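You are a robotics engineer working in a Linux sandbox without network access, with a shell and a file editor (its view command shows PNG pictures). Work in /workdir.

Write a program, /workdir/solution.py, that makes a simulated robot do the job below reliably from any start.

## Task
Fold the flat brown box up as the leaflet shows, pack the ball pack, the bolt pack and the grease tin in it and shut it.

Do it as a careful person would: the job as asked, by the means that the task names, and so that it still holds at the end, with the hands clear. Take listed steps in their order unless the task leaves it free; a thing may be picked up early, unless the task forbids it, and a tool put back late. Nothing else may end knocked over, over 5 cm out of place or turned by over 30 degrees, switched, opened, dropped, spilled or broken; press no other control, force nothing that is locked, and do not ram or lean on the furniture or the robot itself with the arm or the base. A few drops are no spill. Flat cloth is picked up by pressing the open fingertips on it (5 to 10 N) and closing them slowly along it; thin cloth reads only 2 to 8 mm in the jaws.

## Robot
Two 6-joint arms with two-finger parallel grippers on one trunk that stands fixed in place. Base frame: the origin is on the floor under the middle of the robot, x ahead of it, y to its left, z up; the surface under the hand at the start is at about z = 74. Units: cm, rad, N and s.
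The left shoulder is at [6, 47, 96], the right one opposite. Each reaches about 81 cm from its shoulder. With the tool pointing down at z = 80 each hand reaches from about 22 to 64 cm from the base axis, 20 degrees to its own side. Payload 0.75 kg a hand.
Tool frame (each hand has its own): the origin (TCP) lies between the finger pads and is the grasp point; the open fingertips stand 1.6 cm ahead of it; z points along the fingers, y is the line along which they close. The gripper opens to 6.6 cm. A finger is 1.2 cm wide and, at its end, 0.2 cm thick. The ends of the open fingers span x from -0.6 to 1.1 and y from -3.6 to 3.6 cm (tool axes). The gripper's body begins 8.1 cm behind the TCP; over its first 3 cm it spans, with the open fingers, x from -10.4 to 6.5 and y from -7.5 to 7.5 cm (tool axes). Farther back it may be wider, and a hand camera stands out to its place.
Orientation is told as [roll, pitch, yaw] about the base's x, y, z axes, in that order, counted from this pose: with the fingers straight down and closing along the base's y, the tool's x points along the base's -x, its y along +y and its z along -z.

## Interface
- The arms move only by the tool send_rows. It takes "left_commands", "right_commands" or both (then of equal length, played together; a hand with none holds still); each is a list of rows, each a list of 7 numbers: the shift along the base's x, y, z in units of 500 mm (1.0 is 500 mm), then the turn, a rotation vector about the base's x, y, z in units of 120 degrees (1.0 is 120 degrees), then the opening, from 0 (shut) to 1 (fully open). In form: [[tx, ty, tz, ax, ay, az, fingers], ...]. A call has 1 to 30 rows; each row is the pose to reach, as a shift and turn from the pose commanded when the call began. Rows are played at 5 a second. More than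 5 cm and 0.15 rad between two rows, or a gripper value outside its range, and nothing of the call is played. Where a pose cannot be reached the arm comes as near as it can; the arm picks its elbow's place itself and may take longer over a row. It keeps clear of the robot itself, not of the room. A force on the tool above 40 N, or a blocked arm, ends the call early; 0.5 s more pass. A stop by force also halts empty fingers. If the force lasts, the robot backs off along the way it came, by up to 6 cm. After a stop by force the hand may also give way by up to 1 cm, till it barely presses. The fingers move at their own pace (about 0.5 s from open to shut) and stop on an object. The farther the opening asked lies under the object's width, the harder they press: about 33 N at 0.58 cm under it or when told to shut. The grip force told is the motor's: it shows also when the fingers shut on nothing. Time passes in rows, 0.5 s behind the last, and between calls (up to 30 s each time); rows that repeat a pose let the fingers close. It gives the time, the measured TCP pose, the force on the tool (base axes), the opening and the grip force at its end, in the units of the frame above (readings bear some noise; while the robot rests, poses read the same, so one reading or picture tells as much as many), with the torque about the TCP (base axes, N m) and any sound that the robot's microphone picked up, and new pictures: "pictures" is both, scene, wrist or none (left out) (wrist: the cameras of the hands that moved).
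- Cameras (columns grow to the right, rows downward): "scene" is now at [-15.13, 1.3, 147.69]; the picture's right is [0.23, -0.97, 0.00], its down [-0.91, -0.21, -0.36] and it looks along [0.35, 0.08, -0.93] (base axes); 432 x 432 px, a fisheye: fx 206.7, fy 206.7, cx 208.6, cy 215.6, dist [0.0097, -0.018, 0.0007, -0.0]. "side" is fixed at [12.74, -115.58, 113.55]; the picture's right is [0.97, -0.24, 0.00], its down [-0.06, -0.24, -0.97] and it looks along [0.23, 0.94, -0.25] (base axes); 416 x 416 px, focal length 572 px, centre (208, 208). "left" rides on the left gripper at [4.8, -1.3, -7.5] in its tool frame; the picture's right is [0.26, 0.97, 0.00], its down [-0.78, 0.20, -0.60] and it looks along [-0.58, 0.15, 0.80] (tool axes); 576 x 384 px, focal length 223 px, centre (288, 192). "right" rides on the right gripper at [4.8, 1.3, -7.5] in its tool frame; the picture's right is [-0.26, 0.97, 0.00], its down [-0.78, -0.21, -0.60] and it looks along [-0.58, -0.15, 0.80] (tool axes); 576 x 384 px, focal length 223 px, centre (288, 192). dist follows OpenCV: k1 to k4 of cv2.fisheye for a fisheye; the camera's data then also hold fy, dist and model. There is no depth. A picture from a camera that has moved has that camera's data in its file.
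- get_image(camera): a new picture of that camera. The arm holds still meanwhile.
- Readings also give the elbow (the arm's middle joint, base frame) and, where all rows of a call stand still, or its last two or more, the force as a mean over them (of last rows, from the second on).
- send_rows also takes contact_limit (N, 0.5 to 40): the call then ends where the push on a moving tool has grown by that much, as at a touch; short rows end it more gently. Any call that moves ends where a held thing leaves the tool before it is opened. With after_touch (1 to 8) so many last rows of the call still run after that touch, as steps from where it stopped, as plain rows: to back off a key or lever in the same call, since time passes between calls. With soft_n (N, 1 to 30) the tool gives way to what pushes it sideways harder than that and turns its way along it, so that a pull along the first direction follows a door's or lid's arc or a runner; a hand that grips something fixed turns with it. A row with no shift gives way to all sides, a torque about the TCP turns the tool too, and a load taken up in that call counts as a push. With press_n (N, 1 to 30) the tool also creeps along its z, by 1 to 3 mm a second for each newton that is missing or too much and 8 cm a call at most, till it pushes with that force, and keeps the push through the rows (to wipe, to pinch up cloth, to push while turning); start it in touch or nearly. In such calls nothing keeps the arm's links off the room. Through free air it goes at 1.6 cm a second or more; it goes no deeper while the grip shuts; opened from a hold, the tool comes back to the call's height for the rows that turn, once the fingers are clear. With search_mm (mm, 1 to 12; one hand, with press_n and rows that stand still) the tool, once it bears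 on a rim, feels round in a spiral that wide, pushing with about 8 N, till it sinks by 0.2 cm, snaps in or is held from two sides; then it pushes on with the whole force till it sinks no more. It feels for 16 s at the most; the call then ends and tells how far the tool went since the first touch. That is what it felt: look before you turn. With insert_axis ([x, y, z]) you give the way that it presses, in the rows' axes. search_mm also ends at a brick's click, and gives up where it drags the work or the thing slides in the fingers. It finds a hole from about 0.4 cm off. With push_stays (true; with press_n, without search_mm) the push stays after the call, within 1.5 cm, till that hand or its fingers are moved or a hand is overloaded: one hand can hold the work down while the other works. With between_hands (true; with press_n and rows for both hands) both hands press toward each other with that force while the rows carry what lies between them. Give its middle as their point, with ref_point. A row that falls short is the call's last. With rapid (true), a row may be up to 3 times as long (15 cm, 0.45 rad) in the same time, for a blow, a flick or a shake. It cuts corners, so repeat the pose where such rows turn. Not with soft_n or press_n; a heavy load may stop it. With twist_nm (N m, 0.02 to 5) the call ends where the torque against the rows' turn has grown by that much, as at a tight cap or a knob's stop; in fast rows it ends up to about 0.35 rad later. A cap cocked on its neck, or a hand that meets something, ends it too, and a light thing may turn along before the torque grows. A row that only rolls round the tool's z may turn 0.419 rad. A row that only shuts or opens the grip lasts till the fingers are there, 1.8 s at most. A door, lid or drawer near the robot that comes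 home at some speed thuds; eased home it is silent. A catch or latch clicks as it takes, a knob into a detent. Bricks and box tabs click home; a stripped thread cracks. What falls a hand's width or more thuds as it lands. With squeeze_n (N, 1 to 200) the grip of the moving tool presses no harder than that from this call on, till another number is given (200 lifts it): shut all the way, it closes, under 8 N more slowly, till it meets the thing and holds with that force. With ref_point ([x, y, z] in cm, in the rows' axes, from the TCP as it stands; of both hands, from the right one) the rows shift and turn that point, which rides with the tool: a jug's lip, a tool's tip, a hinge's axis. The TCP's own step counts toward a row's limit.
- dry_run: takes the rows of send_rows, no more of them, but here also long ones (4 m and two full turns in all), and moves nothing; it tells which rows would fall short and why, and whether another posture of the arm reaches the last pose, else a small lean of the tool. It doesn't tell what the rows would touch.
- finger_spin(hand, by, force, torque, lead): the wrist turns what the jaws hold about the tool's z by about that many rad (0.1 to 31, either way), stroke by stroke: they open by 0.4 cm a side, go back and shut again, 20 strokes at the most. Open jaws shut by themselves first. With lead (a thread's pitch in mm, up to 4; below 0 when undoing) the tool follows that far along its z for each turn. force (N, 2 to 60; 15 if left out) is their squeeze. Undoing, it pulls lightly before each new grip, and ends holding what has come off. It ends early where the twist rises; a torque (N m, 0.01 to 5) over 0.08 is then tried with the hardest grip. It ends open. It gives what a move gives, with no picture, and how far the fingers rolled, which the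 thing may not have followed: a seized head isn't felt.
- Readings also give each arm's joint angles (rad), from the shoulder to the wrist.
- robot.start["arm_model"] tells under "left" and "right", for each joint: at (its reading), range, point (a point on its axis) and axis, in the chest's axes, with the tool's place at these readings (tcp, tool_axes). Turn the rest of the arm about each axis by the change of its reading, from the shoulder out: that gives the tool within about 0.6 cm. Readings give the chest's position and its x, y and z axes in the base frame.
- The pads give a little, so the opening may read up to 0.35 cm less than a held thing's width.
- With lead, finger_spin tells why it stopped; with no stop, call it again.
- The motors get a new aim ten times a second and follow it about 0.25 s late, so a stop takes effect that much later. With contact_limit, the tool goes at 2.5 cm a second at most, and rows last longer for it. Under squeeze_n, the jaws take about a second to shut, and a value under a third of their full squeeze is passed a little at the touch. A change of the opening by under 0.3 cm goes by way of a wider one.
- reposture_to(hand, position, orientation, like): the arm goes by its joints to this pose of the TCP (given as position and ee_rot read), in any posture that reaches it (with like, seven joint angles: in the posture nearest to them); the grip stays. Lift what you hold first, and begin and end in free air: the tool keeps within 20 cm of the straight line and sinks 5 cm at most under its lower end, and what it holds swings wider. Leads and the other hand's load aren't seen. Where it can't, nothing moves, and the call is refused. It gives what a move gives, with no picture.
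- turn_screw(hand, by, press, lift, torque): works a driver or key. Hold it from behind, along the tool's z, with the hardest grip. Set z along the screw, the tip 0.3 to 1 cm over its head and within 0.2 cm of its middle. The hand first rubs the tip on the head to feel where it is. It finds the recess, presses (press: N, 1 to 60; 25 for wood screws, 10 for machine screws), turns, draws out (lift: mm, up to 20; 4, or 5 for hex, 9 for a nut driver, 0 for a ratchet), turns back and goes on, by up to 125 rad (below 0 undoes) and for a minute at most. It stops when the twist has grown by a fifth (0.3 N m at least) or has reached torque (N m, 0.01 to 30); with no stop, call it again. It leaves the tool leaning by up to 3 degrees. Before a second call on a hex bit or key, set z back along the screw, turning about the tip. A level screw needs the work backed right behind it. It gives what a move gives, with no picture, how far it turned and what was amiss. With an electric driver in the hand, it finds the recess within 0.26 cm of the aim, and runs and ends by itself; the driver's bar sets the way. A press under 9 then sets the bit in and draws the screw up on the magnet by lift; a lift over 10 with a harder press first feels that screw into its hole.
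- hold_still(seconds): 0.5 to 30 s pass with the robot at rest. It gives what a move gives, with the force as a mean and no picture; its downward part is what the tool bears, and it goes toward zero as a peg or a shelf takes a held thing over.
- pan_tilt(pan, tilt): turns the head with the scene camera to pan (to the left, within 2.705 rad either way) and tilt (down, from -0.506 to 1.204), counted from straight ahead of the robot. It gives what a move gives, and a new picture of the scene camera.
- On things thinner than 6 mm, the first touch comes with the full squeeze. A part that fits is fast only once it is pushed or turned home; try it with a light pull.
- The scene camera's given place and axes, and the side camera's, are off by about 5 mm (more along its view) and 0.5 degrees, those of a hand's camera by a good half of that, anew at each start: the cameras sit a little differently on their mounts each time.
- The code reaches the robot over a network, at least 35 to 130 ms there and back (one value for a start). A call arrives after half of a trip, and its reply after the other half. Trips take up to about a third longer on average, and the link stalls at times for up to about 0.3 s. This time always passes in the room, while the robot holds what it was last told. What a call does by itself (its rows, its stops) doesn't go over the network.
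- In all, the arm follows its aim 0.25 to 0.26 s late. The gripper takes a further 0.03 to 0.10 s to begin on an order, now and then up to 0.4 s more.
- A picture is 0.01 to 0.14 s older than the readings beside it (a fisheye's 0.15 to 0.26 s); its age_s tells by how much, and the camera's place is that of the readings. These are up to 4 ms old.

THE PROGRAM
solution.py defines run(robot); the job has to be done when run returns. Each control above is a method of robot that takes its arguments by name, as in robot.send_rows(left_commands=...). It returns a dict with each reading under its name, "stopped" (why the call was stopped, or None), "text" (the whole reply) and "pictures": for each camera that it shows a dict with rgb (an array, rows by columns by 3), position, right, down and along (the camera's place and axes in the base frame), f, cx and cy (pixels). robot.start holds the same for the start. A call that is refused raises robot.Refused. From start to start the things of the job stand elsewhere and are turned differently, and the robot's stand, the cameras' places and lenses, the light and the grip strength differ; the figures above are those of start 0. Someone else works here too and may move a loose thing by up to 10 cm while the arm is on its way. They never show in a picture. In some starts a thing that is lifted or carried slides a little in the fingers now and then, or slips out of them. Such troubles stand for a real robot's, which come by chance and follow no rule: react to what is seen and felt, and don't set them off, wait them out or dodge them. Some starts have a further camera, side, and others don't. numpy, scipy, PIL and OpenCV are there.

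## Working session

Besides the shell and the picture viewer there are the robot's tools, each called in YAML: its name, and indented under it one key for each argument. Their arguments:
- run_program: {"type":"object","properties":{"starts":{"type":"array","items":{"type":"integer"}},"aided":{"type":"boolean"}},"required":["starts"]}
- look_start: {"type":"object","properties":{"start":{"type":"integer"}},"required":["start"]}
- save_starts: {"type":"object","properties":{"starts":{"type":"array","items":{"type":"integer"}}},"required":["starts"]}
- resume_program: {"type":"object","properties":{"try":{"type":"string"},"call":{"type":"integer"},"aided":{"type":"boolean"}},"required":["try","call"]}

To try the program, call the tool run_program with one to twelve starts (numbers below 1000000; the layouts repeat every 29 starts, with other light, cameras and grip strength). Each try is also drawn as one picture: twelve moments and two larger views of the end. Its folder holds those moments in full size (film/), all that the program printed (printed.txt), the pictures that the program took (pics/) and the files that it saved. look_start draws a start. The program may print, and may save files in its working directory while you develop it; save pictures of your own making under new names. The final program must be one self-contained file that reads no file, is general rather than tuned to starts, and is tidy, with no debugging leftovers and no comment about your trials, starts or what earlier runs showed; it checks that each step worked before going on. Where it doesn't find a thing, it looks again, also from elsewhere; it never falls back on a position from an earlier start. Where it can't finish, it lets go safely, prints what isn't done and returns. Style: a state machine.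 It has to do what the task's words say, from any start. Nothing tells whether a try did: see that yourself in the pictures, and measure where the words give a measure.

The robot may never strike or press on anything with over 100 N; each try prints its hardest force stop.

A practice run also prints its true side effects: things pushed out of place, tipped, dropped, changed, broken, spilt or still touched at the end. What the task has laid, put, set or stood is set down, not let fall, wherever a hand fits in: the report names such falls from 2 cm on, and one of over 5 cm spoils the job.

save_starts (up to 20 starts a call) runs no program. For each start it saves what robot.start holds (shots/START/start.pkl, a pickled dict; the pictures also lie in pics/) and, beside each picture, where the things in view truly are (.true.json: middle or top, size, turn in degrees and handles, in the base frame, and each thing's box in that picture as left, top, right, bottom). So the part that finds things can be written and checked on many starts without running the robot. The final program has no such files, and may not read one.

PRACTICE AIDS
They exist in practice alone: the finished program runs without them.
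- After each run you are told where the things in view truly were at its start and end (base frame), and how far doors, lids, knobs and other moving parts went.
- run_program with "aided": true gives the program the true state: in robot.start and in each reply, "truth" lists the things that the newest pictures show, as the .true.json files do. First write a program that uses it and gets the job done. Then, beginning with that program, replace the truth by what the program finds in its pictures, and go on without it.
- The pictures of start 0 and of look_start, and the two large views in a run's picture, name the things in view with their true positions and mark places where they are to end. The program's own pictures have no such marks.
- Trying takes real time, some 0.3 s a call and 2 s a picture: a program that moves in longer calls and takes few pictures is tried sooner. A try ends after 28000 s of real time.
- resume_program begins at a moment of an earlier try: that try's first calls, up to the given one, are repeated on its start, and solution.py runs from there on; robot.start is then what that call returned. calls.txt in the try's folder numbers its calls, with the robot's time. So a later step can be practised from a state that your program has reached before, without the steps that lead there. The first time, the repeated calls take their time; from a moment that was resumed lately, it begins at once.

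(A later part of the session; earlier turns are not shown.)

```bash
cd /workdir && cat src/f_job.py
```

```text
# ---------------------------------------------------------------- the job

TUCK = 4.28  # depth of the wings and the flap
HOLD = 22  # N with which one hand pins the card while the other folds it


def finger(point, rotation, outward, width=OPEN):
    """Where the middle of the tips has to be so that the finger on the outward side has its lowest corner at this point."""
    across = rotation[:, 1] * np.sign(rotation[:, 1] @ outward)
    return point - across * width / 2 + Z * 0.52 * abs(rotation[2, 0])


def other(hand):
    return HANDS[hand == "left"]


def require(condition, otherwise):
    if not condition:
        raise Trouble(otherwise)


class Hinge:
    """A panel, the place on its crease where a hand works, and how that hand is held."""

    def __init__(self, rig, hand, point, out, width, rotation, jaws=OPEN):
        self.rig, self.hand, self.point, self.out, self.width = rig, hand, vec(*point, 0), out, width
        self.rotation, self.jaws = rotation, jaws

    def held(self, rotation, jaws=OPEN):
        return Hinge(self.rig, self.hand, self.point[:2], self.out, self.width, rotation, jaws)

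    def at(self, reach, height, inward=0, down=0):
        """The outer finger, so far out from the crease and so high, pushing inward and down."""
        tip = finger(self.point + reach * self.out + height * Z, self.rotation, self.out, self.jaws)
        return self.rig.at(tip, self.rotation, self.jaws, -inward * self.out - down * Z)

    def arc(self, degrees, radius, squeeze=0, lift=0, drop=0):
        """The outer finger on the panel at that angle, pushing toward the crease and round it."""
        (reach, height), (cos, sin) = polar(radius, degrees), polar(1, degrees)
        return self.at(reach, height - drop, squeeze * cos + lift * sin, squeeze * sin - lift * cos)

    def angle(self):
        """How far round the crease the outer finger has come."""
        offset = self.rig.tip(self.hand) - finger(self.point + CARD / 2 * Z, self.rotation, self.out, self.jaws)
        return np.degrees(np.arctan2(offset[2], offset @ self.out))


class Job:
    def __init__(self, robot):
        self.robot, self.rig = robot, Rig(robot)
        self.box, self.arms = self.rig.box, self.rig.arms
        self.items, self.table = things_to_pack(), None

    # -------------------------------------------------------- finding things

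    def park(self, *hands):
        self.rig.move({hand: [Goal(vec(36, 34 * self.arms[hand].side - 4, 96), hand_axes(-45 * self.arms[hand].side), OPEN)]
                       for hand in hands}, rest=1, free=True)

    def survey(self):
        rig = self.rig
        self.park(*HANDS)
        scene = View("scene", self.robot.pan_tilt(pan=-0.1, tilt=1.0)["pictures"]["scene"], self.arms)
        require(self.box.search(scene, np.arange(-180, 180, 4)) > 0.4, "the flat box doesn't show")
        self.box.update(scene)
        for n, (left, right) in enumerate((((-2, 17, 16), (0, -16, 16)), ((-3, 11, 8), (5, -12, 8)))):
            rig.move({"left": [rig.at(left, hand_axes(-90 * n, 10 + 15 * n))], "right": [rig.at(right, hand_axes(-90 * n, -15 * n))]}, rest=1, free=True)
            for hand in HANDS:
                view = rig.view(hand)
                if n == 0:
                    self.box.find_mount(view)
                self.box.update(view)
        self.table = Table(self.box.camera(scene)[0])

    def find_items(self, items):
        """Looks over the table from one place after another till all of them have shown."""
        missing = list(items)
        for x, y, yaw in ((42, 28, -90), (42, 15, -90), (30, 22, 0), (44, 22, 0), (36, 36, -90), (50, 30, -45), (36, 5, -45)):
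            self.rig.move({"left": [Goal(vec(x, y, TABLE + 21), hand_axes(yaw, 15 * (y < 10)), 0)]}, rest=1, free=True)
            camera = self.box.camera(self.rig.view("left"))[0]
            missing = [item for item in missing if not item.find(camera, (45, 20), 27)]
            if not missing:
                return
        raise Trouble(f"the {missing[0].name} doesn't show")

    # -------------------------------------------------------- moving the things to pack

    def grip_for(self, item):
        """The left hand's yaw and lean for a thing, and whether it then grips the long way."""
        options = []
        for yaw in np.arange(-90, 1, 15) if item.round else (item.yaw + 125 + vec(0, 90)) % 180 - 125:
            lengthwise = not item.round and abs((yaw - item.yaw + 45) % 180 - 45) > 45
            for lean in range(0, 40, 5):
                reach = self.arms["left"].reach(item.centre, item_axes(yaw, lean))
                options.append((20 * max(reach - 57.5, 0) + lean + 30 * lengthwise + abs(yaw + 90) / 50, yaw, lean, lengthwise))
        return min(options)[1:]

    def pick(self, item):
        """Grips a thing where it is seen from close above. Returns the hand's yaw and lean, and whether it grips the long way."""
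        rig, arm = self.rig, self.arms["left"]
        for _ in range(5):
            aimed, (yaw, lean, lengthwise) = item.centre, self.grip_for(item)
            rotation = item_axes(yaw, lean)
            rig.move({"left": [Goal(aimed + height * Z, rotation, OPEN) for height in (9, 4.5)]}, rest=1, free=True)
            if not item.find(self.box.camera(rig.view("left"))[0], aimed, 6):
                self.find_items([item])
                continue
            twist = 0 if item.round else (item.yaw - yaw + 90 * lengthwise + 90) % 180 - 90
            if np.linalg.norm(item.centre - aimed) > 1 or abs(twist) > 12:
                continue
            rotation = item_axes(yaw + twist, lean)
            rig.move({"left": [Goal(item.centre + height * Z, rotation, OPEN) for height in (2.8, GRIP_HEIGHT)]}, step=1.2, rest=1)
            if arm.true_tip()[0][2] < TABLE + 1.4:
                rig.grip("left", 0)
                if abs(arm.width - item.size[int(not lengthwise)] + 0.15) < 0.5:
                    return yaw + twist, lean, lengthwise
                rig.grip("left", OPEN)
            rig.rise("left", 5)
        raise Trouble(f"the {item.name} couldn't be gripped")

    def carry(self, item, place, rotation, height):
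        """Takes what the left hand grips to that place, at that height, and sets it down."""
        rig, arm = self.rig, self.arms["left"]
        start, held = arm.present(), arm.width
        over = vec(*place[:2], TABLE + GRIP_HEIGHT + height)
        rig.move({"left": [Goal(vec(*start.tip[:2], over[2]), start.rotation, 0), Goal(over, rotation, 0)]}, step=2, rest=1, free=True, laden=True)
        require(abs(arm.width - held) < 1, f"the {item.name} slipped")
        rig.move({"left": [Goal(place + (GRIP_HEIGHT + above) * Z, rotation, 0, -down * Z) for above, down in ((1, 0), (0, 0), (0, 3))]}, step=1, rest=1)
        rig.grip("left", min(held + 1.4, OPEN))
        rig.rise("left", height + 2)
        item.centre = place

    def set_aside(self, item, free_from):
        """Moves a thing to the nearest bare spot that lies to the left of that line."""
        yaw, lean, lengthwise = self.pick(item)
        spots = self.table.bare_spots(4.2)
        gaps = np.min([np.linalg.norm(spots - near.centre, axis=1) for near in self.items if near is not item], 0)
        cost = np.linalg.norm(spots - item.centre, axis=1) + 20 * (np.maximum(free_from - spots[:, 1], 0) + np.maximum(8.5 - gaps, 0)
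                                                                  + np.maximum(spots[:, 0] - 54, 0))
        self.carry(item, spots[cost.argmin()], item_axes(0 if lengthwise else -90, lean), 3.5)
        item.yaw = 90.0

    def make_room(self):
        for _ in range(4):
            self.find_items(self.items)
            in_way = [item for item in self.items if item.centre[1] < INNER_END + 6.5 and item.centre[0] < self.work_place()[0] + 19]
            if not in_way:
                return
            for item in sorted(in_way, key=lambda item: -item.centre[1]):
                self.set_aside(item, INNER_END + 8)
        raise Trouble("the things to pack are still in the way")

    # -------------------------------------------------------- holding and sliding the card

    def work_place(self, reach=SIDE_X + WALL, y=-5.5):
        """Where the card's near edge, so far from the box's middle, lies either well on the table or well over its edge."""
        return vec(reach + (25.75 if self.table.near > 27.2 else max(25.75, self.table.near + 2.1)), y, TABLE)

    def bearing(self, hand, down, sideways=(0, 0, 0)):
        """The hand stays where it is and pushes so."""
        goal = self.arms[hand].present()
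        return Goal(goal.tip, goal.rotation, goal.width, self.box.axes @ sideways - down * Z)

    def pin(self, spots, force):
        """Pins the card to the table with both open fingertips of each hand; a spot is x, y and the hand's lean."""
        def over(heights, parts):
            return {hand: [self.rig.at((x, y, CARD + 0.52 * abs(np.sin(np.radians(lean))) + height), hand_axes(-90, lean), OPEN, -part * force * Z)
                           for height, part in zip(heights, parts)] for hand, (x, y, lean) in spots.items()}

        self.rig.move(over((8.5, 1.5), (0, 0)), rest=1, free=True)
        self.box.loosen(0.3, 1)
        for hand in spots:
            self.rig.look(hand)
        self.rig.move(over((0.7, 0, 0, 0), (0, 0, 0.4, 1)), step=0.8)

    def slide(self, spots, place):
        """Slides the card under the fingertips till it lies square at that place."""
        rig = self.rig
        for _ in range(4):
            offset, yaw = place - self.box.origin, np.degrees(self.box.x[2])
            if abs(offset[0]) < 0.7 and abs(offset[1]) < 1.3 and (abs(yaw) < 3 or len(spots) == 1):
                return
            self.pin(spots, 8)
            origin, starts, paths = self.box.origin, {hand: self.arms[hand].present() for hand in spots}, {}
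            for hand, start in starts.items():
                turns = [turn(Z, -part * yaw * (len(spots) > 1)) for part in (0, 0.25, 0.5, 0.75, 1)]
                tips = [origin + k / 4 * offset + rotation @ (start.tip - origin) for k, rotation in enumerate(turns)]
                drag = start.push + 2.5 * unit(tips[-1] - tips[0])
                paths[hand] = [Goal(tip, rotation @ start.rotation, OPEN, drag) for tip, rotation in zip(tips, turns)]
            rig.move(paths, step=1.2, rest=1)
            self.box.x[Tracker.PLACE] = *place[:2], np.radians(yaw * (len(spots) == 1))
            self.box.loosen(1.2, 4)
            rig.rise(*spots, 8)
            require(sum(rig.look(camera) for camera in (*spots, "scene")) > 1, "the box was lost from sight")
        raise Trouble("the box doesn't slide into place")

    def square_up(self):
        self.slide({"left": (0, 10, 25), "right": (0, -20, -10)}, self.work_place())

    # -------------------------------------------------------- folding

    def pry(self, hinge, squeeze, drop):
        """Sets a fingertip on the table beside a panel, presses it against the edge and lifts."""
        rig, hand, holder, edge = self.rig, hinge.hand, other(hinge.hand), hinge.width
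        rig.move({hand: [hinge.at(edge + 0.8, 3), hinge.at(edge + 0.6, 1.2)]}, step=1.5, rest=1, free=True)
        self.box.loosen(0.3, 1)
        rig.look(hand)
        path = [hinge.at(edge + 0.55, 0.3), hinge.at(edge + 0.55, 0, 0, 2), hinge.at(edge + 0.55, 0, 0, 5), hinge.at(edge + 0.5, 0, 4, 4),
                hinge.at(edge, 0, 5, 4), hinge.at(edge, 0, squeeze, 5), hinge.at(edge, 0, squeeze + 1, 3)]
        plain, braced = self.bearing(holder, HOLD), self.bearing(holder, HOLD, 0.5 * squeeze * hinge.out)
        rig.move({hand: path, holder: [plain] * 5 + [braced]}, step=0.6)
        lifts = [hinge.arc(degrees, edge, squeeze, min(degrees / 2, 2 + degrees / 8), drop * min(degrees / 14, 1)) for degrees in range(0, 35, 2)]
        rig.move({hand: lifts})

    def lift_edge(self, crease, hinge):
        """Pries a flat panel up a little, lets it settle, then gets the fingertip under it and lifts it halfway."""
        hand, edge, holder, ajar = hinge.hand, hinge.width, other(hinge.hand), False
        for _ in range(7):
            self.pry(hinge, *((8, 0.6) if ajar else (13, 0)))
            share = self.box.favours(self.rig.view(hand), {crease: 42}, {crease: 2})
            log("held", share, status())
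            held = share > 0.35
            if held and ajar:
                onward = [hinge.arc(degrees, edge, squeeze, 4, 0.7) for degrees, squeeze in ((43, 5), (58, 2))]
                self.rig.move({hand: onward, holder: [self.bearing(holder, HOLD)]}, step=0.6)
                return
            self.rig.move({hand: [hinge.arc(33, edge, 4, 2), hinge.at(edge + 0.8, 3.5)], holder: [self.bearing(holder, HOLD)]}, step=0.8)
            self.box.expect(crease, 9 if held else 5, 4)
            ajar = held
        raise Trouble(f"the {crease} can't be pried up")

    def press_over(self, hinge, peak, leave):
        """Pushes a lifted panel on to the peak angle, holds it there to take its set, and eases it back."""
        rig, hand, holder, radius = self.rig, hinge.hand, other(hinge.hand), hinge.width - 1.2
        angles, force, short = np.linspace(75, peak, 6), peak / 22, []
        rig.move({hand: [hinge.arc(degrees, radius, 0, degrees / 22, -CARD) for degrees in angles], holder: [self.bearing(holder, HOLD)]},
                 step=1.2, rest=1, pictures=PICS)
        while sum(degrees < 2.5 for degrees in short) < 7 and len(short) < 16:
            short.append(peak - hinge.angle())
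            force = np.clip(force + np.clip(0.45 * short[-1], -3, 4), 0, 22)
            rig.move({hand: [hinge.arc(peak, radius, 0, force, -CARD)]}, rest=4)
        log("short", f2(short, 1), force)
        rig.move({hand: [hinge.arc(degrees, radius, drop=-CARD) for degrees in angles[-2::-1]] + leave}, step=1.5, rest=1, free=True)

    def confirm(self, hand, folded, unfolded):
        """Checks in a hand's picture that the creases stand near the folded angles and not near the others."""
        view = self.rig.view(hand)
        share = self.box.favours(view, folded, unfolded)
        log("favours", share)
        for crease, degrees in (folded if share > 0.65 else unfolded).items():
            self.box.expect(crease, degrees, 7)
        self.box.loosen(0.3, 1)
        self.box.update(view)
        require(share > 0.65, f"the {next(iter(folded))} isn't up")

    def raise_side(self, s):
        side = END_NAMES[s] + " side"
        hinge = Hinge(self.rig, "right", (s * SIDE_X, -5.5), s * X, WALL, hand_axes(-90, -16 - 4 * s, 7 * s))
        self.rig.move({"right": [self.rig.at((4 * s, -14, 9), hinge.rotation), hinge.at(WALL + 0.8, 8)]})
        self.pin({"left": (-2.5 * s, 0.2, 33)}, HOLD)
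        self.lift_edge(side, hinge)
        self.press_over(hinge, 152, [hinge.at(2, 4), hinge.at(4, 9)])
        ears = [END_NAMES[s] + " front ear", END_NAMES[s] + " back ear"]
        self.confirm("right", {side: 89, **dict.fromkeys(ears, -20)}, {side: 12, **dict.fromkeys(ears, 0)})
        self.rig.rise("left", 8)

    def fold_ear(self, hand, s):
        """Pinches an ear from above and turns it well past square about its crease."""
        rig, end = self.rig, self.arms[hand].side
        side, ear = END_NAMES[s] + " side", END_NAMES[s] + (" front ear" if end > 0 else " back ear")

        def on_ear(wall, fold, width, height=3.4):
            tilt, swing = turn(Y, s * (90 - wall)), turn(Z, s * end * fold)
            return rig.at(vec(s * SIDE_X, end * SIDE_Y, CARD / 2) + tilt @ swing @ vec(0, end * 3.6, height),
                          tilt @ swing @ hand_axes(-90 * s * end), width)

        rig.move({hand: [on_ear(self.box.angle(side), -8, 5.5, height) for height in (9, 6.5)]}, rest=1, free=True)
        self.box.loosen(0.3, 1)
        rig.look(hand)
        wall, fold = self.box.angle(side), max(self.box.angle(ear), -8)
        rig.move({hand: [on_ear(wall, fold, 5.5)]}, step=1.2, rest=1, free=True)
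        rig.grip(hand, 0)
        rig.move({hand: [on_ear(wall + part * (87 - wall), fold + part * (145 - fold), 0) for part in np.linspace(0.1, 1, 10)]}, rest=1, pictures=PICS)
        rig.wait(7)
        rig.move({hand: [on_ear(87 + part * (wall - 87), 145 - 60 * part, 0) for part in np.linspace(0.2, 1, 5)]})
        rig.grip(hand, 2.5)
        rig.move({hand: [on_ear(wall, 85, 2.5, 9)]}, rest=1, free=True, pictures=PICS)
        self.box.expect(ear, 84, 5)

    def raise_front(self):
        """Pries up the inner wall, which opens a way under the front wall, and stands that against the ears."""
        rig = self.rig
        inner = Hinge(rig, "left", (0, 13.8), Y, INNER_END - 13.8, hand_axes(0, 10))
        front = Hinge(rig, "left", (0, END_Y), Y, WALL, hand_axes(0, 25))
        rig.move({"left": [rig.at((0, 14, 10), inner.rotation), inner.at(inner.width + 0.8, 8)]})
        self.pin({"right": (0, -3.3, -15)}, HOLD)
        self.lift_edge("wall top", inner)
        path = [front.at(7, 2), front.at(5.3, 0.6, 2), front.arc(14, 4.5, 1, 3, 0.3)] + [front.arc(degrees, 4.3, 0, 4) for degrees in (30, 45, 60, 75, 86)]
        rig.move({"left": path}, step=1, rest=1, pictures=PICS)
        rig.wait(8)
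        rig.move({"left": [front.arc(65, 4.3), front.at(5.5, 3.5), front.at(5.5, 11)]}, step=1.5, rest=1, free=True, pictures=PICS)
        for crease, degrees in (("front wall", 51), ("wall top", 6), ("inner wall", 15)):
            self.box.expect(crease, degrees, 10)

    def roll_over(self):
        """One finger turns the inner wall over the ears while the other backs the front wall."""
        rig, box = self.rig, self.box

        def upper(front, over):
            return box.point("inner wall", vec(0, 17.3, -CARD / 2), {"front wall": front, "wall top": over / 2, "inner wall": over / 2})

        def leaning(tip):
            rotation = hand_axes(0, 55)
            return rig.at(tip + 2.5 * rotation[:, 1], rotation, 5)

        def spanning(front, over, height):
            high, low = upper(front, over), box.point("front wall", vec(0, END_Y + height, -CARD / 2), {"front wall": front})
            lean = np.degrees(np.arctan2(high[2] - low[2], low[1] - high[1]))
            return rig.at((high + low) / 2, hand_axes(0, lean), np.linalg.norm(high - low), -3 * polar(1, over)[1] * Z)

        start = upper(51, 24) + 2 * Y
        rig.move({"left": [leaning(start + 2 * Y + 5 * Z), leaning(start)]}, step=2, rest=1, free=True, pictures=PICS)
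        rig.move({"left": [leaning(upper(62, 30)), leaning(upper(76, 40)), spanning(86, 58, 3.9)]}, step=1, rest=1, pictures=PICS)
        rig.move({"left": [spanning(86, 75, 3.6), spanning(86, 90, 3.3), spanning(86, 112, 2.9)]}, step=0.6, rest=1, pictures=PICS)
        rig.move({"right": [self.bearing("right", 0), rig.at((0, -3.3, 7.5), hand_axes(-90, -15)), rig.at((0, -14, 10), hand_axes(-90, -15))]}, free=True)
        rig.move({"left": [spanning(87, 135, 2.5)]}, step=0.6, rest=1, pictures=PICS)

    def lock_tabs(self):
        """Pinches the inner wall upright, wipes it down so that its tabs enter their slots, and presses them home from above."""
        rig = self.rig

        def astride(inner, outer, height, width=None, down=0):
            return rig.at((0, (inner + outer) / 2, height), hand_axes(0), outer - inner if width is None else width, -down * Z)

        def on_top(height, down=0):
            return rig.at((0, 7.75, height), hand_axes(-90), 0, -down * Z)

        rig.move({"left": [astride(5.0, 8.45, height) for height in (2.3, 1.6, 1.3)]}, step=0.8, rest=1)
        rig.move({"left": [astride(5.8, 8.35, 1.3), astride(6.5, 8.35, 1.3), astride(7.3, 8.3, 1.3, 0)]}, rest=3, pictures=PICS)
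        require(self.arms["left"].width < 1.15, "the inner wall doesn't go upright")
        heard = rig.move({"left": [astride(7.3, 8.3, 1.3 - down / 25, 0, down) for down in (0, 0, 0, 4, 8, 12, 16, 16, 16, 16, 8, 0)]}, squeeze_n=7, pictures=PICS)["text"]
        rig.move({"left": [astride(7.0, 8.6, 1.0), astride(5.5, 10.5, 1.0)]}, rest=1, squeeze_n=200, pictures=PICS)
        rig.move({"left": [astride(5.5, 10.5, 8), on_top(8.5), on_top(6.5)]}, rest=1, free=True)
        heard += rig.move({"left": [on_top(5.6, down) for down in (0, 5, 10, 15, 20, 20, 20, 10, 0)]}, step=0.5, pictures=PICS)["text"]
        rig.rise("left", 5)
        require("click" in heard, "the tabs didn't click home")
        for crease in ("front wall", "wall top", "inner wall", "far side", "near side", "far front ear", "near front ear"):
            self.box.expect(crease, 89.5, 1)

    def slide_tray(self, place):
        self.slide({"left": (0, 2, 15), "right": (0, -20, -10)}, place)

    def fold_wing(self, s):
        wing = END_NAMES[s] + " wing"
        hinge = Hinge(self.rig, "right", (s * LID_X, -25), s * X, TUCK, hand_axes(-90, -16 - 4 * s, 7 * s))
        pressing = hinge.held(hand_axes(-90, -36, 7 * s))
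        self.rig.move({"right": [self.rig.at((4 * s, -33, 9), hinge.rotation), hinge.at(TUCK + 0.8, 8)]})
        self.pin({"left": (-1.3 * s, -18.6, 28)}, HOLD)
        self.lift_edge(wing, hinge)
        self.press_over(pressing, 152, [pressing.at(2, 3), hinge.at(5, 9)])
        self.confirm("right", {wing: 90}, {wing: 12})
        self.rig.rise("left", 8)

    def fold_flap(self):
        hinge = Hinge(self.rig, "right", (3.5, FLAP_Y), -Y, TUCK, hand_axes(0, -17))
        pressing = hinge.held(hand_axes(0, -35), 3)
        self.rig.move({"right": [hinge.at(TUCK + 5, 9)]})
        self.pin({"left": (-0.8, -20, 36)}, HOLD)
        self.lift_edge("flap", hinge)
        self.press_over(pressing, 165, [pressing.at(2, 3), hinge.at(8, 9)])
        self.confirm("right", {"flap": 98}, {"flap": 12})
        self.rig.rise("left", 10)

    def raise_lid(self, spot=(0, 2, CARD), lean=12):
        """Lifts the lid by its flap till a finger fits under it, then pushes it up till the back wall stands against its ears."""
        rig, box = self.rig, self.box
        hinge = Hinge(rig, "right", (0, -END_Y), -Y, -FLAP_Y - END_Y + CARD / 2, hand_axes(0, -35))

        def on_flap(lid, width, above=0):
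            return rig.at(box.point("flap", vec(0, FLAP_Y - 2.2, 0), {"back wall": lid}) + above * Z,
                          hand_axes(0, box.angle("flap") - 90 + 0.9 * lid), width)

        def under_lid(degrees):
            return hinge.at(*np.subtract(polar(hinge.width, degrees), polar(2, max(degrees, 55))), 1.5 * polar(1, degrees)[1])

        holding = [rig.at(spot + height * Z, hand_axes(0, lean), 0, -down * Z) for height, down in ((9, 0), (1.5, 0), (0, 0), (0, 12))]
        rig.move({"left": holding[:2], "right": [on_flap(0, 4, above) for above in (9, 4)]}, rest=1, free=True)
        box.loosen(0.3, 1)
        rig.look("right")
        rig.move({"left": holding[2:], "right": [on_flap(0, 4)]}, step=1, rest=1)
        rig.grip("right", 0)
        rig.move({"right": [on_flap(lid, 0) for lid in range(4, 33, 4)]}, step=1, rest=15, pictures=PICS)
        rig.move({"right": [on_flap(lid, 0) for lid in range(28, 11, -4)]}, step=1)
        rig.grip("right", 4)
        rig.move({"right": [on_flap(12, 4, 5), hinge.at(hinge.width + 3, 12), hinge.at(hinge.width + 1.5, 0.8)]}, rest=1, free=True, pictures=PICS)
        rig.move({"right": [under_lid(degrees) for degrees in range(7, 50, 6)]}, step=1.5, rest=1, pictures=PICS)
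        rig.move({"right": [under_lid(degrees) for degrees in range(54, 97, 6)]}, step=1.5, rest=1, pictures=PICS)
        rig.wait(6)
        rig.move({"right": [under_lid(degrees) for degrees in range(90, 49, -10)] + [hinge.at(17, 15), hinge.at(22, 18)]}, step=2, rest=1, free=True, pictures=PICS)
        for crease, degrees in (("back wall", 52), ("lid", 3)):
            box.expect(crease, degrees, 5)
        rig.rise("left", 10)

    def pack(self, item):
        yaw, lean, lengthwise = self.pick(item)
        self.carry(item, self.box.origin + self.box.axes @ item.berth, self.box.axes @ item_axes(-90, lean), 6.8)

    def shut(self):
        rig, box = self.rig, self.box

        def on_lid(back, lid, along, lean, away=0):
            point = box.point("lid", vec(0, LID_Y - along, -CARD / 2 - away), {"back wall": back, "lid": lid})
            return rig.at(point, hand_axes(0, lean), 0)

        brace = [rig.at((0, END_Y + gap, height), hand_axes(0, 35), 0) for gap, height in ((3, 10), (2, 2.5), (0.4, 2))]
        rig.move({"left": brace, "right": [on_lid(50, 5, 12.5, -55, 5)]}, rest=1, free=True, pictures=PICS)
        rig.move({"right": [on_lid(back, lid, 12.5, -58) for back, lid in ((55, 5), (70, 8), (80, 12), (90, 15))]}, step=1.5, rest=1, pictures='both')
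        rig.move({"right": [on_lid(90, lid, 12, -50) for lid in (25, 35)]}, step=1.5, rest=1, pictures='both')
        for lid, along, lean in ((45, 11.5, -42), (55, 11.3, -35), (65, 11.3, -30), (73, 11.3, -28), (80, 11.5, -27), (90, 11.8, -27)):
            rig.move({"right": [on_lid(90, lid, along, lean)]}, step=1, rest=1, pictures='both')
            rig.view("left")
        rig.move({"right": [self.bearing("right", 8)]}, rest=1, pictures='both')
        rig.wait(10)
        rig.rise("right", "left", 8)
```

```bash
cd /workdir && cat src/a_geom.py src/b_arm.py src/d_rig.py
```

```text
import re

import cv2
import numpy as np
from scipy.ndimage import map_coordinates
from scipy.spatial.transform import Rotation

TABLE = 74.0
HANDS = ("left", "right")
X, Y, Z = np.eye(3)


# ---------------------------------------------------------------- geometry (cm)

def vec(*values):
    return np.array(values, float)


def unit(v):
    return v / np.maximum(np.linalg.norm(v, axis=-1, keepdims=True), 1e-9)


def spin(axis, angle):
    """Rotation matrix about a unit axis, in radians."""
    x, y, z = axis
    k = np.array([[0, -z, y], [z, 0, -x], [-y, x, 0]], float)
    return np.eye(3) + np.sin(angle) * k + (1 - np.cos(angle)) * k @ k


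def turn(axis, degrees):
    return spin(axis, np.radians(degrees))


def rotvec(matrix):
    return Rotation.from_matrix(matrix).as_rotvec()


def matrix(vector):
    return Rotation.from_rotvec(vector).as_matrix()


def polar(radius, degrees):
    return radius * np.cos(np.radians(degrees)), radius * np.sin(np.radians(degrees))


# ---------------------------------------------------------------- the blank
# Box frame: origin on the table under the middle of the box floor, y toward the
# front wall, x toward the far side wall. Outlines run anticlockwise on the flat blank.

CARD = 0.28
SIDE_X, SIDE_Y, END_Y, WALL = 8.65, 7.8, 8.15, 5.3
LID_X, LID_Y, FLAP_Y, INNER_END = 8.17, -13.45, -28.75, 19.2


def mirror_x(outline):
    return [(-x, y) for x, y in reversed(outline)]


def mirror_y(outline):
    return [(x, -y) for x, y in reversed(outline)]


def symmetric(half):
    return half + mirror_x(half)


SIDE = [(SIDE_X, -SIDE_Y), (13.95, -SIDE_Y), (13.95, SIDE_Y), (SIDE_X, SIDE_Y)]
EAR = [(8.95, SIDE_Y), (13.75, SIDE_Y), (13.75, 11.9), (12.75, 13.75), (8.95, 13.75)]
WING = [(LID_X, -27.8), (12.45, -26.3), (12.45, -19.2), (11.6, -16.9), (10.35, -15.2), (9.2, -14.25), (LID_X, -14.0)]
PANELS = {  # name: parent, a point on the crease, the crease's axis, outline
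    "floor": (None, (0, 0), X, symmetric([(SIDE_X, -END_Y), (SIDE_X, END_Y)])),
    "far side": ("floor", (SIDE_X, 0), -Y, SIDE),
    "near side": ("floor", (-SIDE_X, 0), Y, mirror_x(SIDE)),
    "far front ear": ("far side", (0, SIDE_Y), X, EAR),
    "near front ear": ("near side", (0, SIDE_Y), X, mirror_x(EAR)),
    "far back ear": ("far side", (0, -SIDE_Y), -X, mirror_y(EAR)),
    "near back ear": ("near side", (0, -SIDE_Y), -X, mirror_x(mirror_y(EAR))),
    "front wall": ("floor", (0, END_Y), X, symmetric([(SIDE_X, END_Y), (SIDE_X, 13.45)])),
    "wall top": ("front wall", (0, 13.45), X, symmetric([(8.3, 13.45), (8.3, 14.15)])),
    "inner wall": ("wall top", (0, 14.15), X, symmetric([(8.22, 14.15), (8.22, INNER_END)])),
    "back wall": ("floor", (0, -END_Y), -X, symmetric([(SIDE_X, LID_Y), (SIDE_X, -END_Y)])),
    "lid": ("back wall", (0, LID_Y), -X, symmetric([(LID_X, FLAP_Y), (LID_X, LID_Y)])),
    "far wing": ("lid", (LID_X, 0), -Y, WING),
    "near wing": ("lid", (-LID_X, 0), Y, mirror_x(WING)),
    "flap": ("lid", (0, FLAP_Y), -X, symmetric([(6.5, -33.05), (7.6, FLAP_Y)])),
}
NAMES = list(PANELS)
CREASES = NAMES[1:]
END_NAMES = {1: "far", -1: "near"}
OUTLINES = [np.array([(x, y, 0) for x, y in PANELS[name][3]], float) for name in NAMES]


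def carries(crease, panel):
    """Whether the panel moves when that crease is folded."""
    return panel is not None and (panel == crease or carries(crease, PANELS[panel][0]))


def edge_samples(spacing=0.5):
    """Points along all panel edges: the point, its outward normal and its panel's number."""
    found = []
    for number, outline in enumerate(OUTLINES):
        for a, b in zip(outline, np.roll(outline, -1, 0)):
            count = int(np.linalg.norm(b - a) / spacing)
            found += [(a + (b - a) * (k + 0.5) / count, np.cross(unit(b - a), Z), number) for k in range(count)]
    return [np.array(column) for column in zip(*found)]


def face_samples(spacing=0.6):
    """Points spread over all panels: the point and its panel's number."""
    found = [(vec(x, y, 0), number) for number, outline in enumerate(OUTLINES)
             for x in np.arange(*np.sort(outline[:, 0])[[0, -1]], spacing) for y in np.arange(*np.sort(outline[:, 1])[[0, -1]], spacing)
             if cv2.pointPolygonTest(outline[:, :2].astype(np.float32), (float(x), float(y)), True) > 0.4]
    return [np.array(column) for column in zip(*found)]


EDGE_POINTS, EDGE_NORMALS, EDGE_PANELS = edge_samples()
FACE_POINTS, FACE_PANELS = face_samples()
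CARRIES = np.array([[carries(crease, panel) for crease in CREASES] for panel in NAMES])


def panel_poses(place, angles):
    """Rotations and shifts that take the flat panels to the base frame."""
    rotations, shifts = [spin(Z, place[2])], [vec(place[0], place[1], TABLE + CARD / 2)]
    for name, angle in zip(CREASES, angles):
        parent, point, axis, _ = PANELS[name]
        k, fold, point = NAMES.index(parent), spin(axis, angle), vec(*point, 0)
        rotations.append(rotations[k] @ fold)
        shifts.append(shifts[k] + rotations[k] @ (point - fold @ point))
    return np.array(rotations), np.array(shifts)


def first_card(poses, eye, targets):
    """How far each ray from the eye goes till it meets card; 1 is the way to its target."""
    nearest = np.full(len(targets), np.inf)
    for rotation, shift, outline in zip(*poses, OUTLINES):
        start, rays = (eye - shift) @ rotation, (targets - eye) @ rotation
        way = -start[2] / np.where(np.abs(rays[:, 2]) < 1e-9, 1e-9, rays[:, 2])
        offset = (start + way[:, None] * rays)[:, None] - outline
        sides = np.roll(outline, -1, 0) - outline
        inside = (sides[:, 0] * offset[..., 1] >= sides[:, 1] * offset[..., 0]).all(1)
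        nearest = np.where(inside & (way > 0), np.minimum(nearest, way), nearest)
    return nearest


# ---------------------------------------------------------------- the arms

UPPER_ARM, FOREARM, HAND = vec(6, 0, 30), vec(0, 0, 30), vec(0, 0, 20)
TOOL_DOWN = np.diag([-1.0, 1.0, -1.0])
TIP = vec(0.38, 0, 1.55)  # between the fingertips, tool frame
OPEN = 6.6
FRICTION_LAG = vec(0.0053, 0.0115, 0.007, 0.002, 0.0013, 0.004)  # rad; the shoulder's goes with its load
SAG = vec(0, 0.0054, 0.001, 0, 0.004, 0)  # rad per N m of the hand's weight
STIFFNESS = vec(80, 250, 200, 25, 120, 25)  # N m per rad


class Goal:
    """Where a hand's fingertips are to be, how wide, and the force they are to exert."""

    def __init__(self, tip, rotation, width, push=(0, 0, 0)):
        self.tip, self.rotation, self.width, self.push = vec(*tip), rotation, width, vec(*push)

    def toward(self, other, part):
        rotation = matrix(part * rotvec(other.rotation @ self.rotation.T)) @ self.rotation
        return Goal(self.tip + part * (other.tip - self.tip), rotation,
                    self.width + part * (other.width - self.width), self.push + part * (other.push - self.push))


class Arm:
    """Turns goals into rows, making up for the joints' offsets, friction, sag and softness."""

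    def __init__(self, name, reading):
        self.name = name
        self.side = 1 if name == "left" else -1
        self.offsets, self.stretch = np.zeros(6), np.zeros(3)
        self.lag, self.load = FRICTION_LAG, np.ones(6)
        self.doubt = np.diag(np.square(np.r_[np.zeros(6), 0.2 * FRICTION_LAG]))
        self.read(reading)
        self.goal = Goal(*self.true_tip(), min(self.width, OPEN))
        self.restart()

    def forward(self, q):
        """TCP, tool axes, Jacobian and joint places."""
        roll = -self.side * Z
        point, rotation, axes, points = vec(6, 47 * self.side, 96), np.eye(3), [], []
        for axis, angle, link in zip((roll, Y, Y, roll, Y, roll), q, (0 * Z, UPPER_ARM, FOREARM, 0 * Z, 0 * Z, HAND)):
            axes.append(rotation @ axis)
            points.append(point)
            rotation = rotation @ spin(axis, angle)
            point = point + rotation @ link
        axes, points = np.array(axes), np.array(points)
        return point, rotation, np.vstack([np.cross(axes, point - points).T, axes.T]), points

    def inverse(self, point, rotation, q):
        scale = vec(1, 1, 1, 20, 20, 20)
        for _ in range(25):
            at, axes, jacobian, _ = self.forward(q)
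            error = scale * np.r_[point - at, rotvec(rotation @ axes.T)]
            if np.linalg.norm(error) < 0.003:
                break
            jacobian = scale[:, None] * jacobian
            step = np.linalg.solve(jacobian.T @ jacobian + 0.5 * np.eye(6), jacobian.T @ error)
            q = q + step * min(1, 0.3 / max(np.abs(step).max(), 1e-9))
            q[2] = max(q[2], 0.3)
        return q

    def read(self, reading):
        self.position = vec(*reading[self.name + "_position"])
        self.axes = Rotation.from_euler("xyz", reading[self.name + "_ee_rot"]).as_matrix() @ TOOL_DOWN
        self.width = reading[self.name + "_grip_width"]
        self.force = vec(*reading[self.name + "_ft_force"])
        self.q = self.inverse(self.position, self.axes, np.delete(reading[self.name + "_joint angles"], 2))

    def restart(self):
        """Takes the command to be what holds the arm where it stands."""
        self.command = Goal(*self.forward(self.q - self.give(self.q, 0 * Z)[0])[:2], self.goal.width)
        self.goal = Goal(*self.true_tip(), self.goal.width)
        self.wanted = self.learnt_at = self.q
        self.lead, self.bias = np.zeros(6), np.zeros(6)
        self.doubt[:6, :6] += np.diag(np.square([0.5] * 3 + [0.015] * 3))

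    def true_tip(self, q=None):
        point, rotation = self.forward((self.q if q is None else q) + self.offsets)[:2]
        return point + rotation @ (self.stretch + TIP), rotation

    def reach(self, tip, rotation):
        """How far the wrist would be from the shoulder."""
        return np.linalg.norm(tip - rotation @ (TIP + HAND) - vec(6, 47 * self.side, 96))

    def present(self):
        """The last goal, as it stands with what is now known of the arm."""
        return Goal(*self.true_tip(self.wanted), self.goal.width, self.goal.push)

    def give(self, q, push):
        """How far the joints sink under the hand's weight, and yield to a push of the fingertips."""
        _, rotation, jacobian, _ = self.forward(q)

        def torque(lever, force):
            return jacobian.T @ np.r_[force, np.cross(rotation @ lever, force)] / 100

        return SAG * torque(-12 * Z, -9 * Z), -torque(TIP, push) / STIFFNESS

    def aim(self, goal):
        """The command that takes the arm on to this goal."""
        true = self.inverse(goal.tip - goal.rotation @ (self.stretch + TIP), goal.rotation, self.wanted + self.offsets)
        q = true - self.offsets
        self.lead = np.clip(self.lead + 6 * (q - self.wanted) / FRICTION_LAG, -1, 1)
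        self.wanted, self.goal = q, goal
        point, rotation, jacobian, _ = self.forward(q)
        sag, strain = self.give(q, goal.push)
        self.load[1] = max(abs(sag[1] + 0.6 * strain[1]) / 0.022, 0.25)
        twist = jacobian @ (self.lead * self.load * self.lag - sag - strain) - self.bias
        return Goal(point + twist[:3], matrix(twist[3:]) @ rotation, goal.width)

    def rows(self, commands):
        origin, self.command = self.command, commands[-1]
        return [[float(v) for v in (*(c.tip - origin.tip) / 50, *rotvec(c.rotation @ origin.rotation.T) / np.radians(120),
                                    np.clip(c.width / OPEN, 0, 1))] for c in commands]

    def learn(self):
        """After a move through free air: learns the command's bias and the joints' lag from where the arm came to rest."""
        point, rotation, jacobian, _ = self.forward(self.wanted)
        error = np.r_[self.position - point, rotvec(self.axes @ rotation.T)]
        drift = 0.6 + 2 * np.linalg.norm(self.q - self.learnt_at)
        self.doubt[:6, :6] += np.diag(np.square(drift * vec(0.08, 0.08, 0.08, 0.003, 0.003, 0.003)))
        stuck = jacobian * self.lag * np.where(np.abs(self.lead) < 1, 0.7, 0.15)
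        effect = np.c_[np.eye(6), -jacobian * self.lead * self.load]
        noise = stuck @ stuck.T + np.diag(np.square([0.03] * 3 + [0.002] * 3))
        spread = effect @ self.doubt @ effect.T + noise
        gain = self.doubt @ effect.T @ np.linalg.inv(spread) / max(error @ np.linalg.solve(spread, error) / 12, 1)
        self.bias, self.lag = self.bias + gain[:6] @ error, np.clip(self.lag + gain[6:] @ error, 0, 2 * FRICTION_LAG)
        self.doubt = self.doubt - gain @ effect @ self.doubt
        self.wanted = self.learnt_at = self.q

    def spheres(self):
        """Balls that cover the arm, as rows of x, y, z and radius."""
        point, rotation, _, joints = self.forward(self.q + self.offsets)
        chain = [(joints[1], joints[2], 5.0), (joints[2], joints[4], 4.5), (joints[4], point - 10 * rotation[:, 2], 4.5)]
        balls = [(*(a + (b - a) * t), radius) for a, b, radius in chain for t in np.linspace(0, 1, 8)]
        half = self.width / 2
        parts = [(0, y, -8.5, 3.2) for y in (-6, -3, 0, 3, 6)] + [(-8.5, 0, -12, 3.8), (-5, 0, -13, 2.5), (5, 0, -8, 2.5)]
        parts += [(0.2, s * (half + out), z, radius) for s in (-1, 1)
                  for out, z, radius in ((0.2, 0.8, 1.1), (0.6, -0.8, 1.7), (1.1, -2.6, 2.4), (1.5, -4.8, 3.2))]
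        return np.array(balls + [(*(point + rotation @ (self.stretch + part[:3])), part[3]) for part in np.array(parts)])


# ---------------------------------------------------------------- moving and looking

class Trouble(Exception):
    """A step did not go as planned."""


def hand_axes(yaw, toward_y=0, toward_x=0):
    """A hand pointing down, turned by yaw, with its body then leaning toward +y and +x (degrees)."""
    return turn(Y, toward_x) @ turn(X, -toward_y) @ turn(Z, yaw) @ TOOL_DOWN


def item_axes(yaw, lean):
    """A hand pointing down and turned by yaw, leaning about the line of its jaws toward its camera."""
    return turn(Z, yaw) @ hand_axes(0, 0, -lean)


def divide(moments, step, swing, settle=False):
    """Fills in between the moments, each a goal for every hand, so that no hand goes farther than a step or a swing."""
    filled = []
    for before, after in zip(moments, moments[1:]):
        count = int(np.ceil(max(max(np.linalg.norm(b.tip - a.tip) / step, np.linalg.norm(rotvec(b.rotation @ a.rotation.T)) / swing, 1e-3)
                                for a, b in zip(before, after))))
        filled += [[a.toward(b, (n + 1) / count) for a, b in zip(before, after)] for n in range(count)]
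        if settle and count > 2:
            filled.append(after)
    return filled


class Rig:
    """Both arms, the cameras and what is known of the box."""

    def __init__(self, robot):
        self.robot = robot
        self.arms = {hand: Arm(hand, robot.start) for hand in HANDS}
        self.box = Tracker(self.arms)

    def at(self, tip, rotation, width=OPEN, push=(0, 0, 0)):
        """A goal given in the box's frame."""
        axes = self.box.axes
        return Goal(self.box.origin + axes @ tip, axes @ rotation, width, axes @ push)

    def tip(self, hand):
        """Where a hand's fingertips are, in the box's frame."""
        return (self.arms[hand].true_tip()[0] - self.box.origin) @ self.box.axes

    def take(self, reply):
        for arm in self.arms.values():
            arm.read(reply)
        return reply

    def move(self, paths, step=3.5, rest=0, free=False, laden=False, pictures="none", **options):
        """Plays each hand's list of goals, together. Free moves end in the air, where the arm's lag can be learnt.

        Card that springs off the fingers stops a call like a dropped thing does; unless the hand is laden, the move goes on.
        """
        arms = [self.arms[hand] for hand in paths]
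        count = max(map(len, paths.values()))
        corners = [[path[min(k, len(path) - 1)] for path in paths.values()] for k in range(count)]
        goals = divide([[arm.present() for arm in arms]] + corners, step, 0.125, free)
        aims = [[arm.aim(goal) for arm, goal in zip(arms, moment)] for moment in goals + goals[-1:] * rest]
        commands = divide([[arm.command for arm in arms]] + aims, 4.9, 0.147)
        length = len(commands)
        for first in range(0, length, 30):
            rows = {arm.name + "_commands": arm.rows(track) for arm, track in zip(arms, zip(*commands[first:first + 30]))}
            reply = self.take(self.robot.send_rows(**rows, **options, pictures=pictures if first + 30 >= length else "none"))
            stop = reply["stopped"] or ("a hand fell short" if "out of reach" in reply["text"] else None)
            if stop:
                for arm in arms:
                    arm.restart()
                if laden or "left the tool" not in stop:
                    raise Trouble(stop)
                played = min(first + int(re.search(r"row (\d+)", stop)[1]), len(goals))
                return self.move(dict(zip(paths, zip(*goals[played - 1:]))), step, rest, free, laden, pictures, **options)
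        if free:
            for hand in paths:
                self.arms[hand].learn()
        return reply

    def grip(self, hand, width):
        goal = self.arms[hand].present()
        self.move({hand: [Goal(goal.tip, goal.rotation, width, goal.push)]}, rest=2)

    def rise(self, *hands_and_height):
        """The hands stop pushing and go straight up."""
        *hands, height = hands_and_height
        starts = {hand: self.arms[hand].present() for hand in hands}
        self.move({hand: [Goal(start.tip + up * Z, start.rotation, start.width) for up in (0, 0.7, height)] for hand, start in starts.items()},
                  rest=1, free=True)

    def wait(self, seconds):
        self.take(self.robot.hold_still(seconds=seconds))

    def view(self, camera):
        return View(camera, self.robot.get_image(camera=camera)["pictures"][camera], self.arms)

    def look(self, camera):
        """Brings what is known of the box up to date. Returns whether the picture agreed with it."""
        share, count = self.box.update(self.view(camera))
        return share >= 0.5 and count >= 20
```

```bash
cd /workdir && cat dev/harness.py dev/e17.py dev/e12.py; cat dev/lt.sh dev/lg.sh
```

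```text
# ---------------------------------------------------------------- DEV HARNESS
import pickle, base64, json, time
LOG = open('log.txt', 'a')
def log(*a): print(*a, file=LOG, flush=True)
def f2(v, n=2): return '[' + ' '.join(f'{x:.{n}f}' for x in np.ravel(v)) + ']'
TRUE_NAME = {'back wall': 'back wall', 'right back ear': 'near back ear', 'left back ear': 'far back ear', 'right front ear': 'near front ear', 'left front ear': 'far front ear', 'right side': 'near side', 'left side': 'far side', 'lid': 'lid', 'right lid wing': 'near wing', 'left lid wing': 'far wing', 'front wall': 'front wall', 'wall top': 'wall top', 'inner wall': 'inner wall', 'lid flap': 'flap'}
def short(n): return ''.join(w[0] for w in n.split()).upper() if ' ' in n else n
class DEV: n = 0; truth = {}; job = None; angles = {}; clock = 0; hist = []
class DevRobot:
    def __init__(s, robot):
        s._r = robot; s.start = robot.start; s.Refused = robot.Refused; s._truth(robot.start)
    def _truth(s, r):
        DEV.clock = r.get('clock', DEV.clock)
        for t in r.get('truth') or []:
            n = t['name'].replace('flat brown box ', ''); DEV.truth[n] = t
            if n in TRUE_NAME: DEV.angles[TRUE_NAME[n]] = t['now']
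    def __getattr__(s, name):
        f = getattr(s._r, name)
        def call(**k):
            dump()
            try: r = f(**k)
            except s._r.Refused as e:
                log(DEV.n, 'REFUSED', name, e); raise
            DEV.n += 1; s._truth(r)
            for l in r['text'].split('\n'):
                if l.strip() and not l.startswith(('clock', 'left_', 'right_', 'chest', 'head', 'left joints', 'right joints', 'truth', 'taken')): log(DEV.n, '  !', l[:260])
            return r
        return call
def plain(o):
    if isinstance(o, Goal): return ('Goal', o.__dict__)
    if isinstance(o, Table): return ('Table', {k: (v.astype(np.float16) if k == 'room' else v) for k, v in o.__dict__.items()})
    if isinstance(o, list) and o and isinstance(o[0], Item): return ('Items', [{k: v for k, v in i.__dict__.items() if k != 'tint'} for i in o])
    return o
def state():
    j = DEV.job; g = j.rig
    return dict(n=DEV.n, arms={h: {k: plain(v) for k, v in a.__dict__.items()} for h, a in g.arms.items()},
                box={k: v for k, v in g.box.__dict__.items() if k != 'arms'}, truth=DEV.truth, angles=DEV.angles,
                job={k: plain(v) for k, v in j.__dict__.items() if k not in ('rig', 'box', 'arms', 'robot')})
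PENDING = {}
def dump():
    if DEV.job is not None and DEV.n in PENDING:
        with open('states.pkl', 'ab') as f: pickle.dump(PENDING.pop(DEV.n), f)
def mark():
    if DEV.job is not None: PENDING[DEV.n] = pickle.loads(pickle.dumps(state()))
def restore(j, blob):
    s = pickle.loads(base64.b64decode(blob)); DEV.n = s['n']; DEV.truth = s['truth']; DEV.angles = s['angles']
    def un(v):
        if not (isinstance(v, tuple) and len(v) == 2 and isinstance(v[0], str)): return v
        if v[0] == 'Goal': return Goal(**v[1])
        if v[0] == 'Table': t = Table.__new__(Table); t.__dict__.update(v[1]); return t
        if v[0] == 'Items':
            out = things_to_pack()
            for i, d in zip(out, v[1]): i.__dict__.update({k: w for k, w in d.items() if k != 'berth'})
            return out
        return v
    for h, d in s['arms'].items(): j.rig.arms[h].__dict__.update({k: un(v) for k, v in d.items()})
    j.rig.box.__dict__.update(s['box']); j.__dict__.update({k: un(v) for k, v in s['job'].items()})
def status():
    b = DEV.job.rig.box; t = DEV.truth.get('flat brown box'); o = f'est{f2(b.x[:2],1)} {np.degrees(b.x[2]):.1f}'
    if t: o += f" T{f2(t['centre'],1)} {t['yaw']%360-180:.0f}" + (f" tilt{t['tilt']}" if t['tilt'] else '')
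    for c in CREASES:
        if abs(b.angle(c)) > 2 or abs(DEV.angles.get(c, 0)) > 2: o += f" {short(c)}={b.angle(c):.0f}" + (f"/{DEV.angles[c]:.0f}" if c in DEV.angles else '')
    return o
_move = Rig.move
def move(self, paths, *a, **k):
    try: return _move(self, paths, *a, **k)
    except Trouble as e:
        log(DEV.n, 'STOP', e); raise
    finally:
        o = f'{DEV.n} t={DEV.clock:.0f}'
        for h in (HANDS if VERBOSE > 1 else paths):
            arm = self.arms[h]; B = self.box.axes; p, R = arm.true_tip()
            o += f" |{h[0]} {f2(self.tip(h))} d{f2((p-arm.goal.tip)@B)} e{np.degrees(np.linalg.norm(rotvec(R@arm.goal.rotation.T))):.1f} F{f2(arm.force@B,0)} w{arm.width:.2f}"
        log(o); mark()
        if k.get('pictures', 'none') != 'none': log('     ', status())
Rig.move = move
_update = Tracker.update
def update(self, view, *a, **k):
    r = _update(self, view, *a, **k)
    if DEV.job is not None: log(DEV.n, 'see', view.name, f'{r[0]:.2f}/{r[1]}', status()); mark()
    return r
Tracker.update = update
_wait = Rig.wait
def wait(self, s): _wait(self, s); mark()
Rig.wait = wait
_view = Rig.view
def view(self, c):
    v = _view(self, c); mark(); return v
Rig.view = view
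VERBOSE = 1
_find = Item.find
def find(self, *a, **k):
    r = _find(self, *a, **k); t = DEV.truth.get(self.name)
    if r: log(DEV.n, 'item', self.name, f2(self.centre[:2], 1), self.yaw, *((f2(t['centre'], 1), (t['yaw'] + 90) % 180 - 90) if t else ())); mark()
    return r
Item.find = find
def peek(cam='scene'):
    DEV.job.rig.view(cam); log(DEV.n, 'peek', cam, status())
def begin(robot):
    j = Job(DevRobot(robot)); DEV.job = j
    if SAVED: restore(j, SAVED)
    return j
def run(robot):
    j = begin(robot)
    try: experiment(j)
    except Exception:
        import traceback; log(traceback.format_exc())
    finally: dump(); log('END', DEV.n, f't={DEV.clock:.0f}', status())
PICS = 'wrist'; FAKE = False
def sync(*names):
    """dev only: take crease angles from the truth"""
    for c in names or CREASES:
        if c in DEV.angles: DEV.job.box.expect(c, DEV.angles[c], 3 if abs(DEV.angles[c]) > 1 else 0.2)
    mark()
def experiment(j):
    g=j.rig; box=j.box
    for c,a in (('back wall',0),('lid',0)): box.expect(c,a,0.5)
    j.raise_lid(vec(0,-3.5,2.3),22); peek('scene')
    log('== shut'); j.shut(); g.wait(5); peek('scene')
def experiment(j):
    g=j.rig
    j.survey(); log('table',j.table.near,j.table.left); log('== room'); j.make_room(); log('== square'); j.square_up()
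    for s in (1,-1):
        log('== side',s); j.raise_side(s)
    log('== ears')
    j.pin({'left':(0,16,25)},12)
    for s in (-1,1): j.fold_ear('right',s)
    g.rise('left',8); g.move({'right':[g.at((0,-20,10),hand_axes(-90,-10))]})
    j.slide({"left": (0, 10, 25), "right": (0, -20, -10)},vec(37.5,1,TABLE))
    j.pin({'right':(0,-16,-10)},12)
    for s in (1,-1): j.fold_ear('left',s)
    g.look('left'); g.rise('right',9)
    log('== front'); j.raise_front(); log('== roll'); j.roll_over(); j.lock_tabs()
    if not FAKE and (DEV.angles['inner wall']<70 or DEV.angles['wall top']<70 or DEV.angles['front wall']<80): return
    log('== tray'); j.box.loosen(0.6,2); g.look('left'); j.slide_tray(j.work_place(LID_X+TUCK,11))
    for s in (1,-1): log('== wing',s); j.fold_wing(s)
    log('== flap'); j.fold_flap()
    log('== tray'); j.slide_tray(vec(37.5,5,TABLE))
    log('== lid'); j.raise_lid()
    log('== pack')
    for i in j.items[::-1]: j.pack(i)
    log('== shut'); j.shut(); peek('scene')
#!/bin/bash
# lt.sh RUN [from-line] [drop-regex]: log with true angles only
/workdir/dev/lg.sh $1 ${2:-1} | sed -E 's/est\[[^]]*\] [-0-9.]* //; s/=-?[0-9]+\//=/g' | sed -E "s/ (${3:-XXX})=[-0-9]*//g" | cut -c1-230
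#!/bin/bash
# lg.sh RUN [from-line]
cat /workdir/runs/$1*/log.txt | sed -z 's/\n      est/  est/g' | sed -E 's/ T\[([^]]*) 74\.[12]\]/ T[\1]/; s/ w6\.(5[5-9]|6[0-9])//g' | tail -n +${2:-1} | cut -c1-260
```

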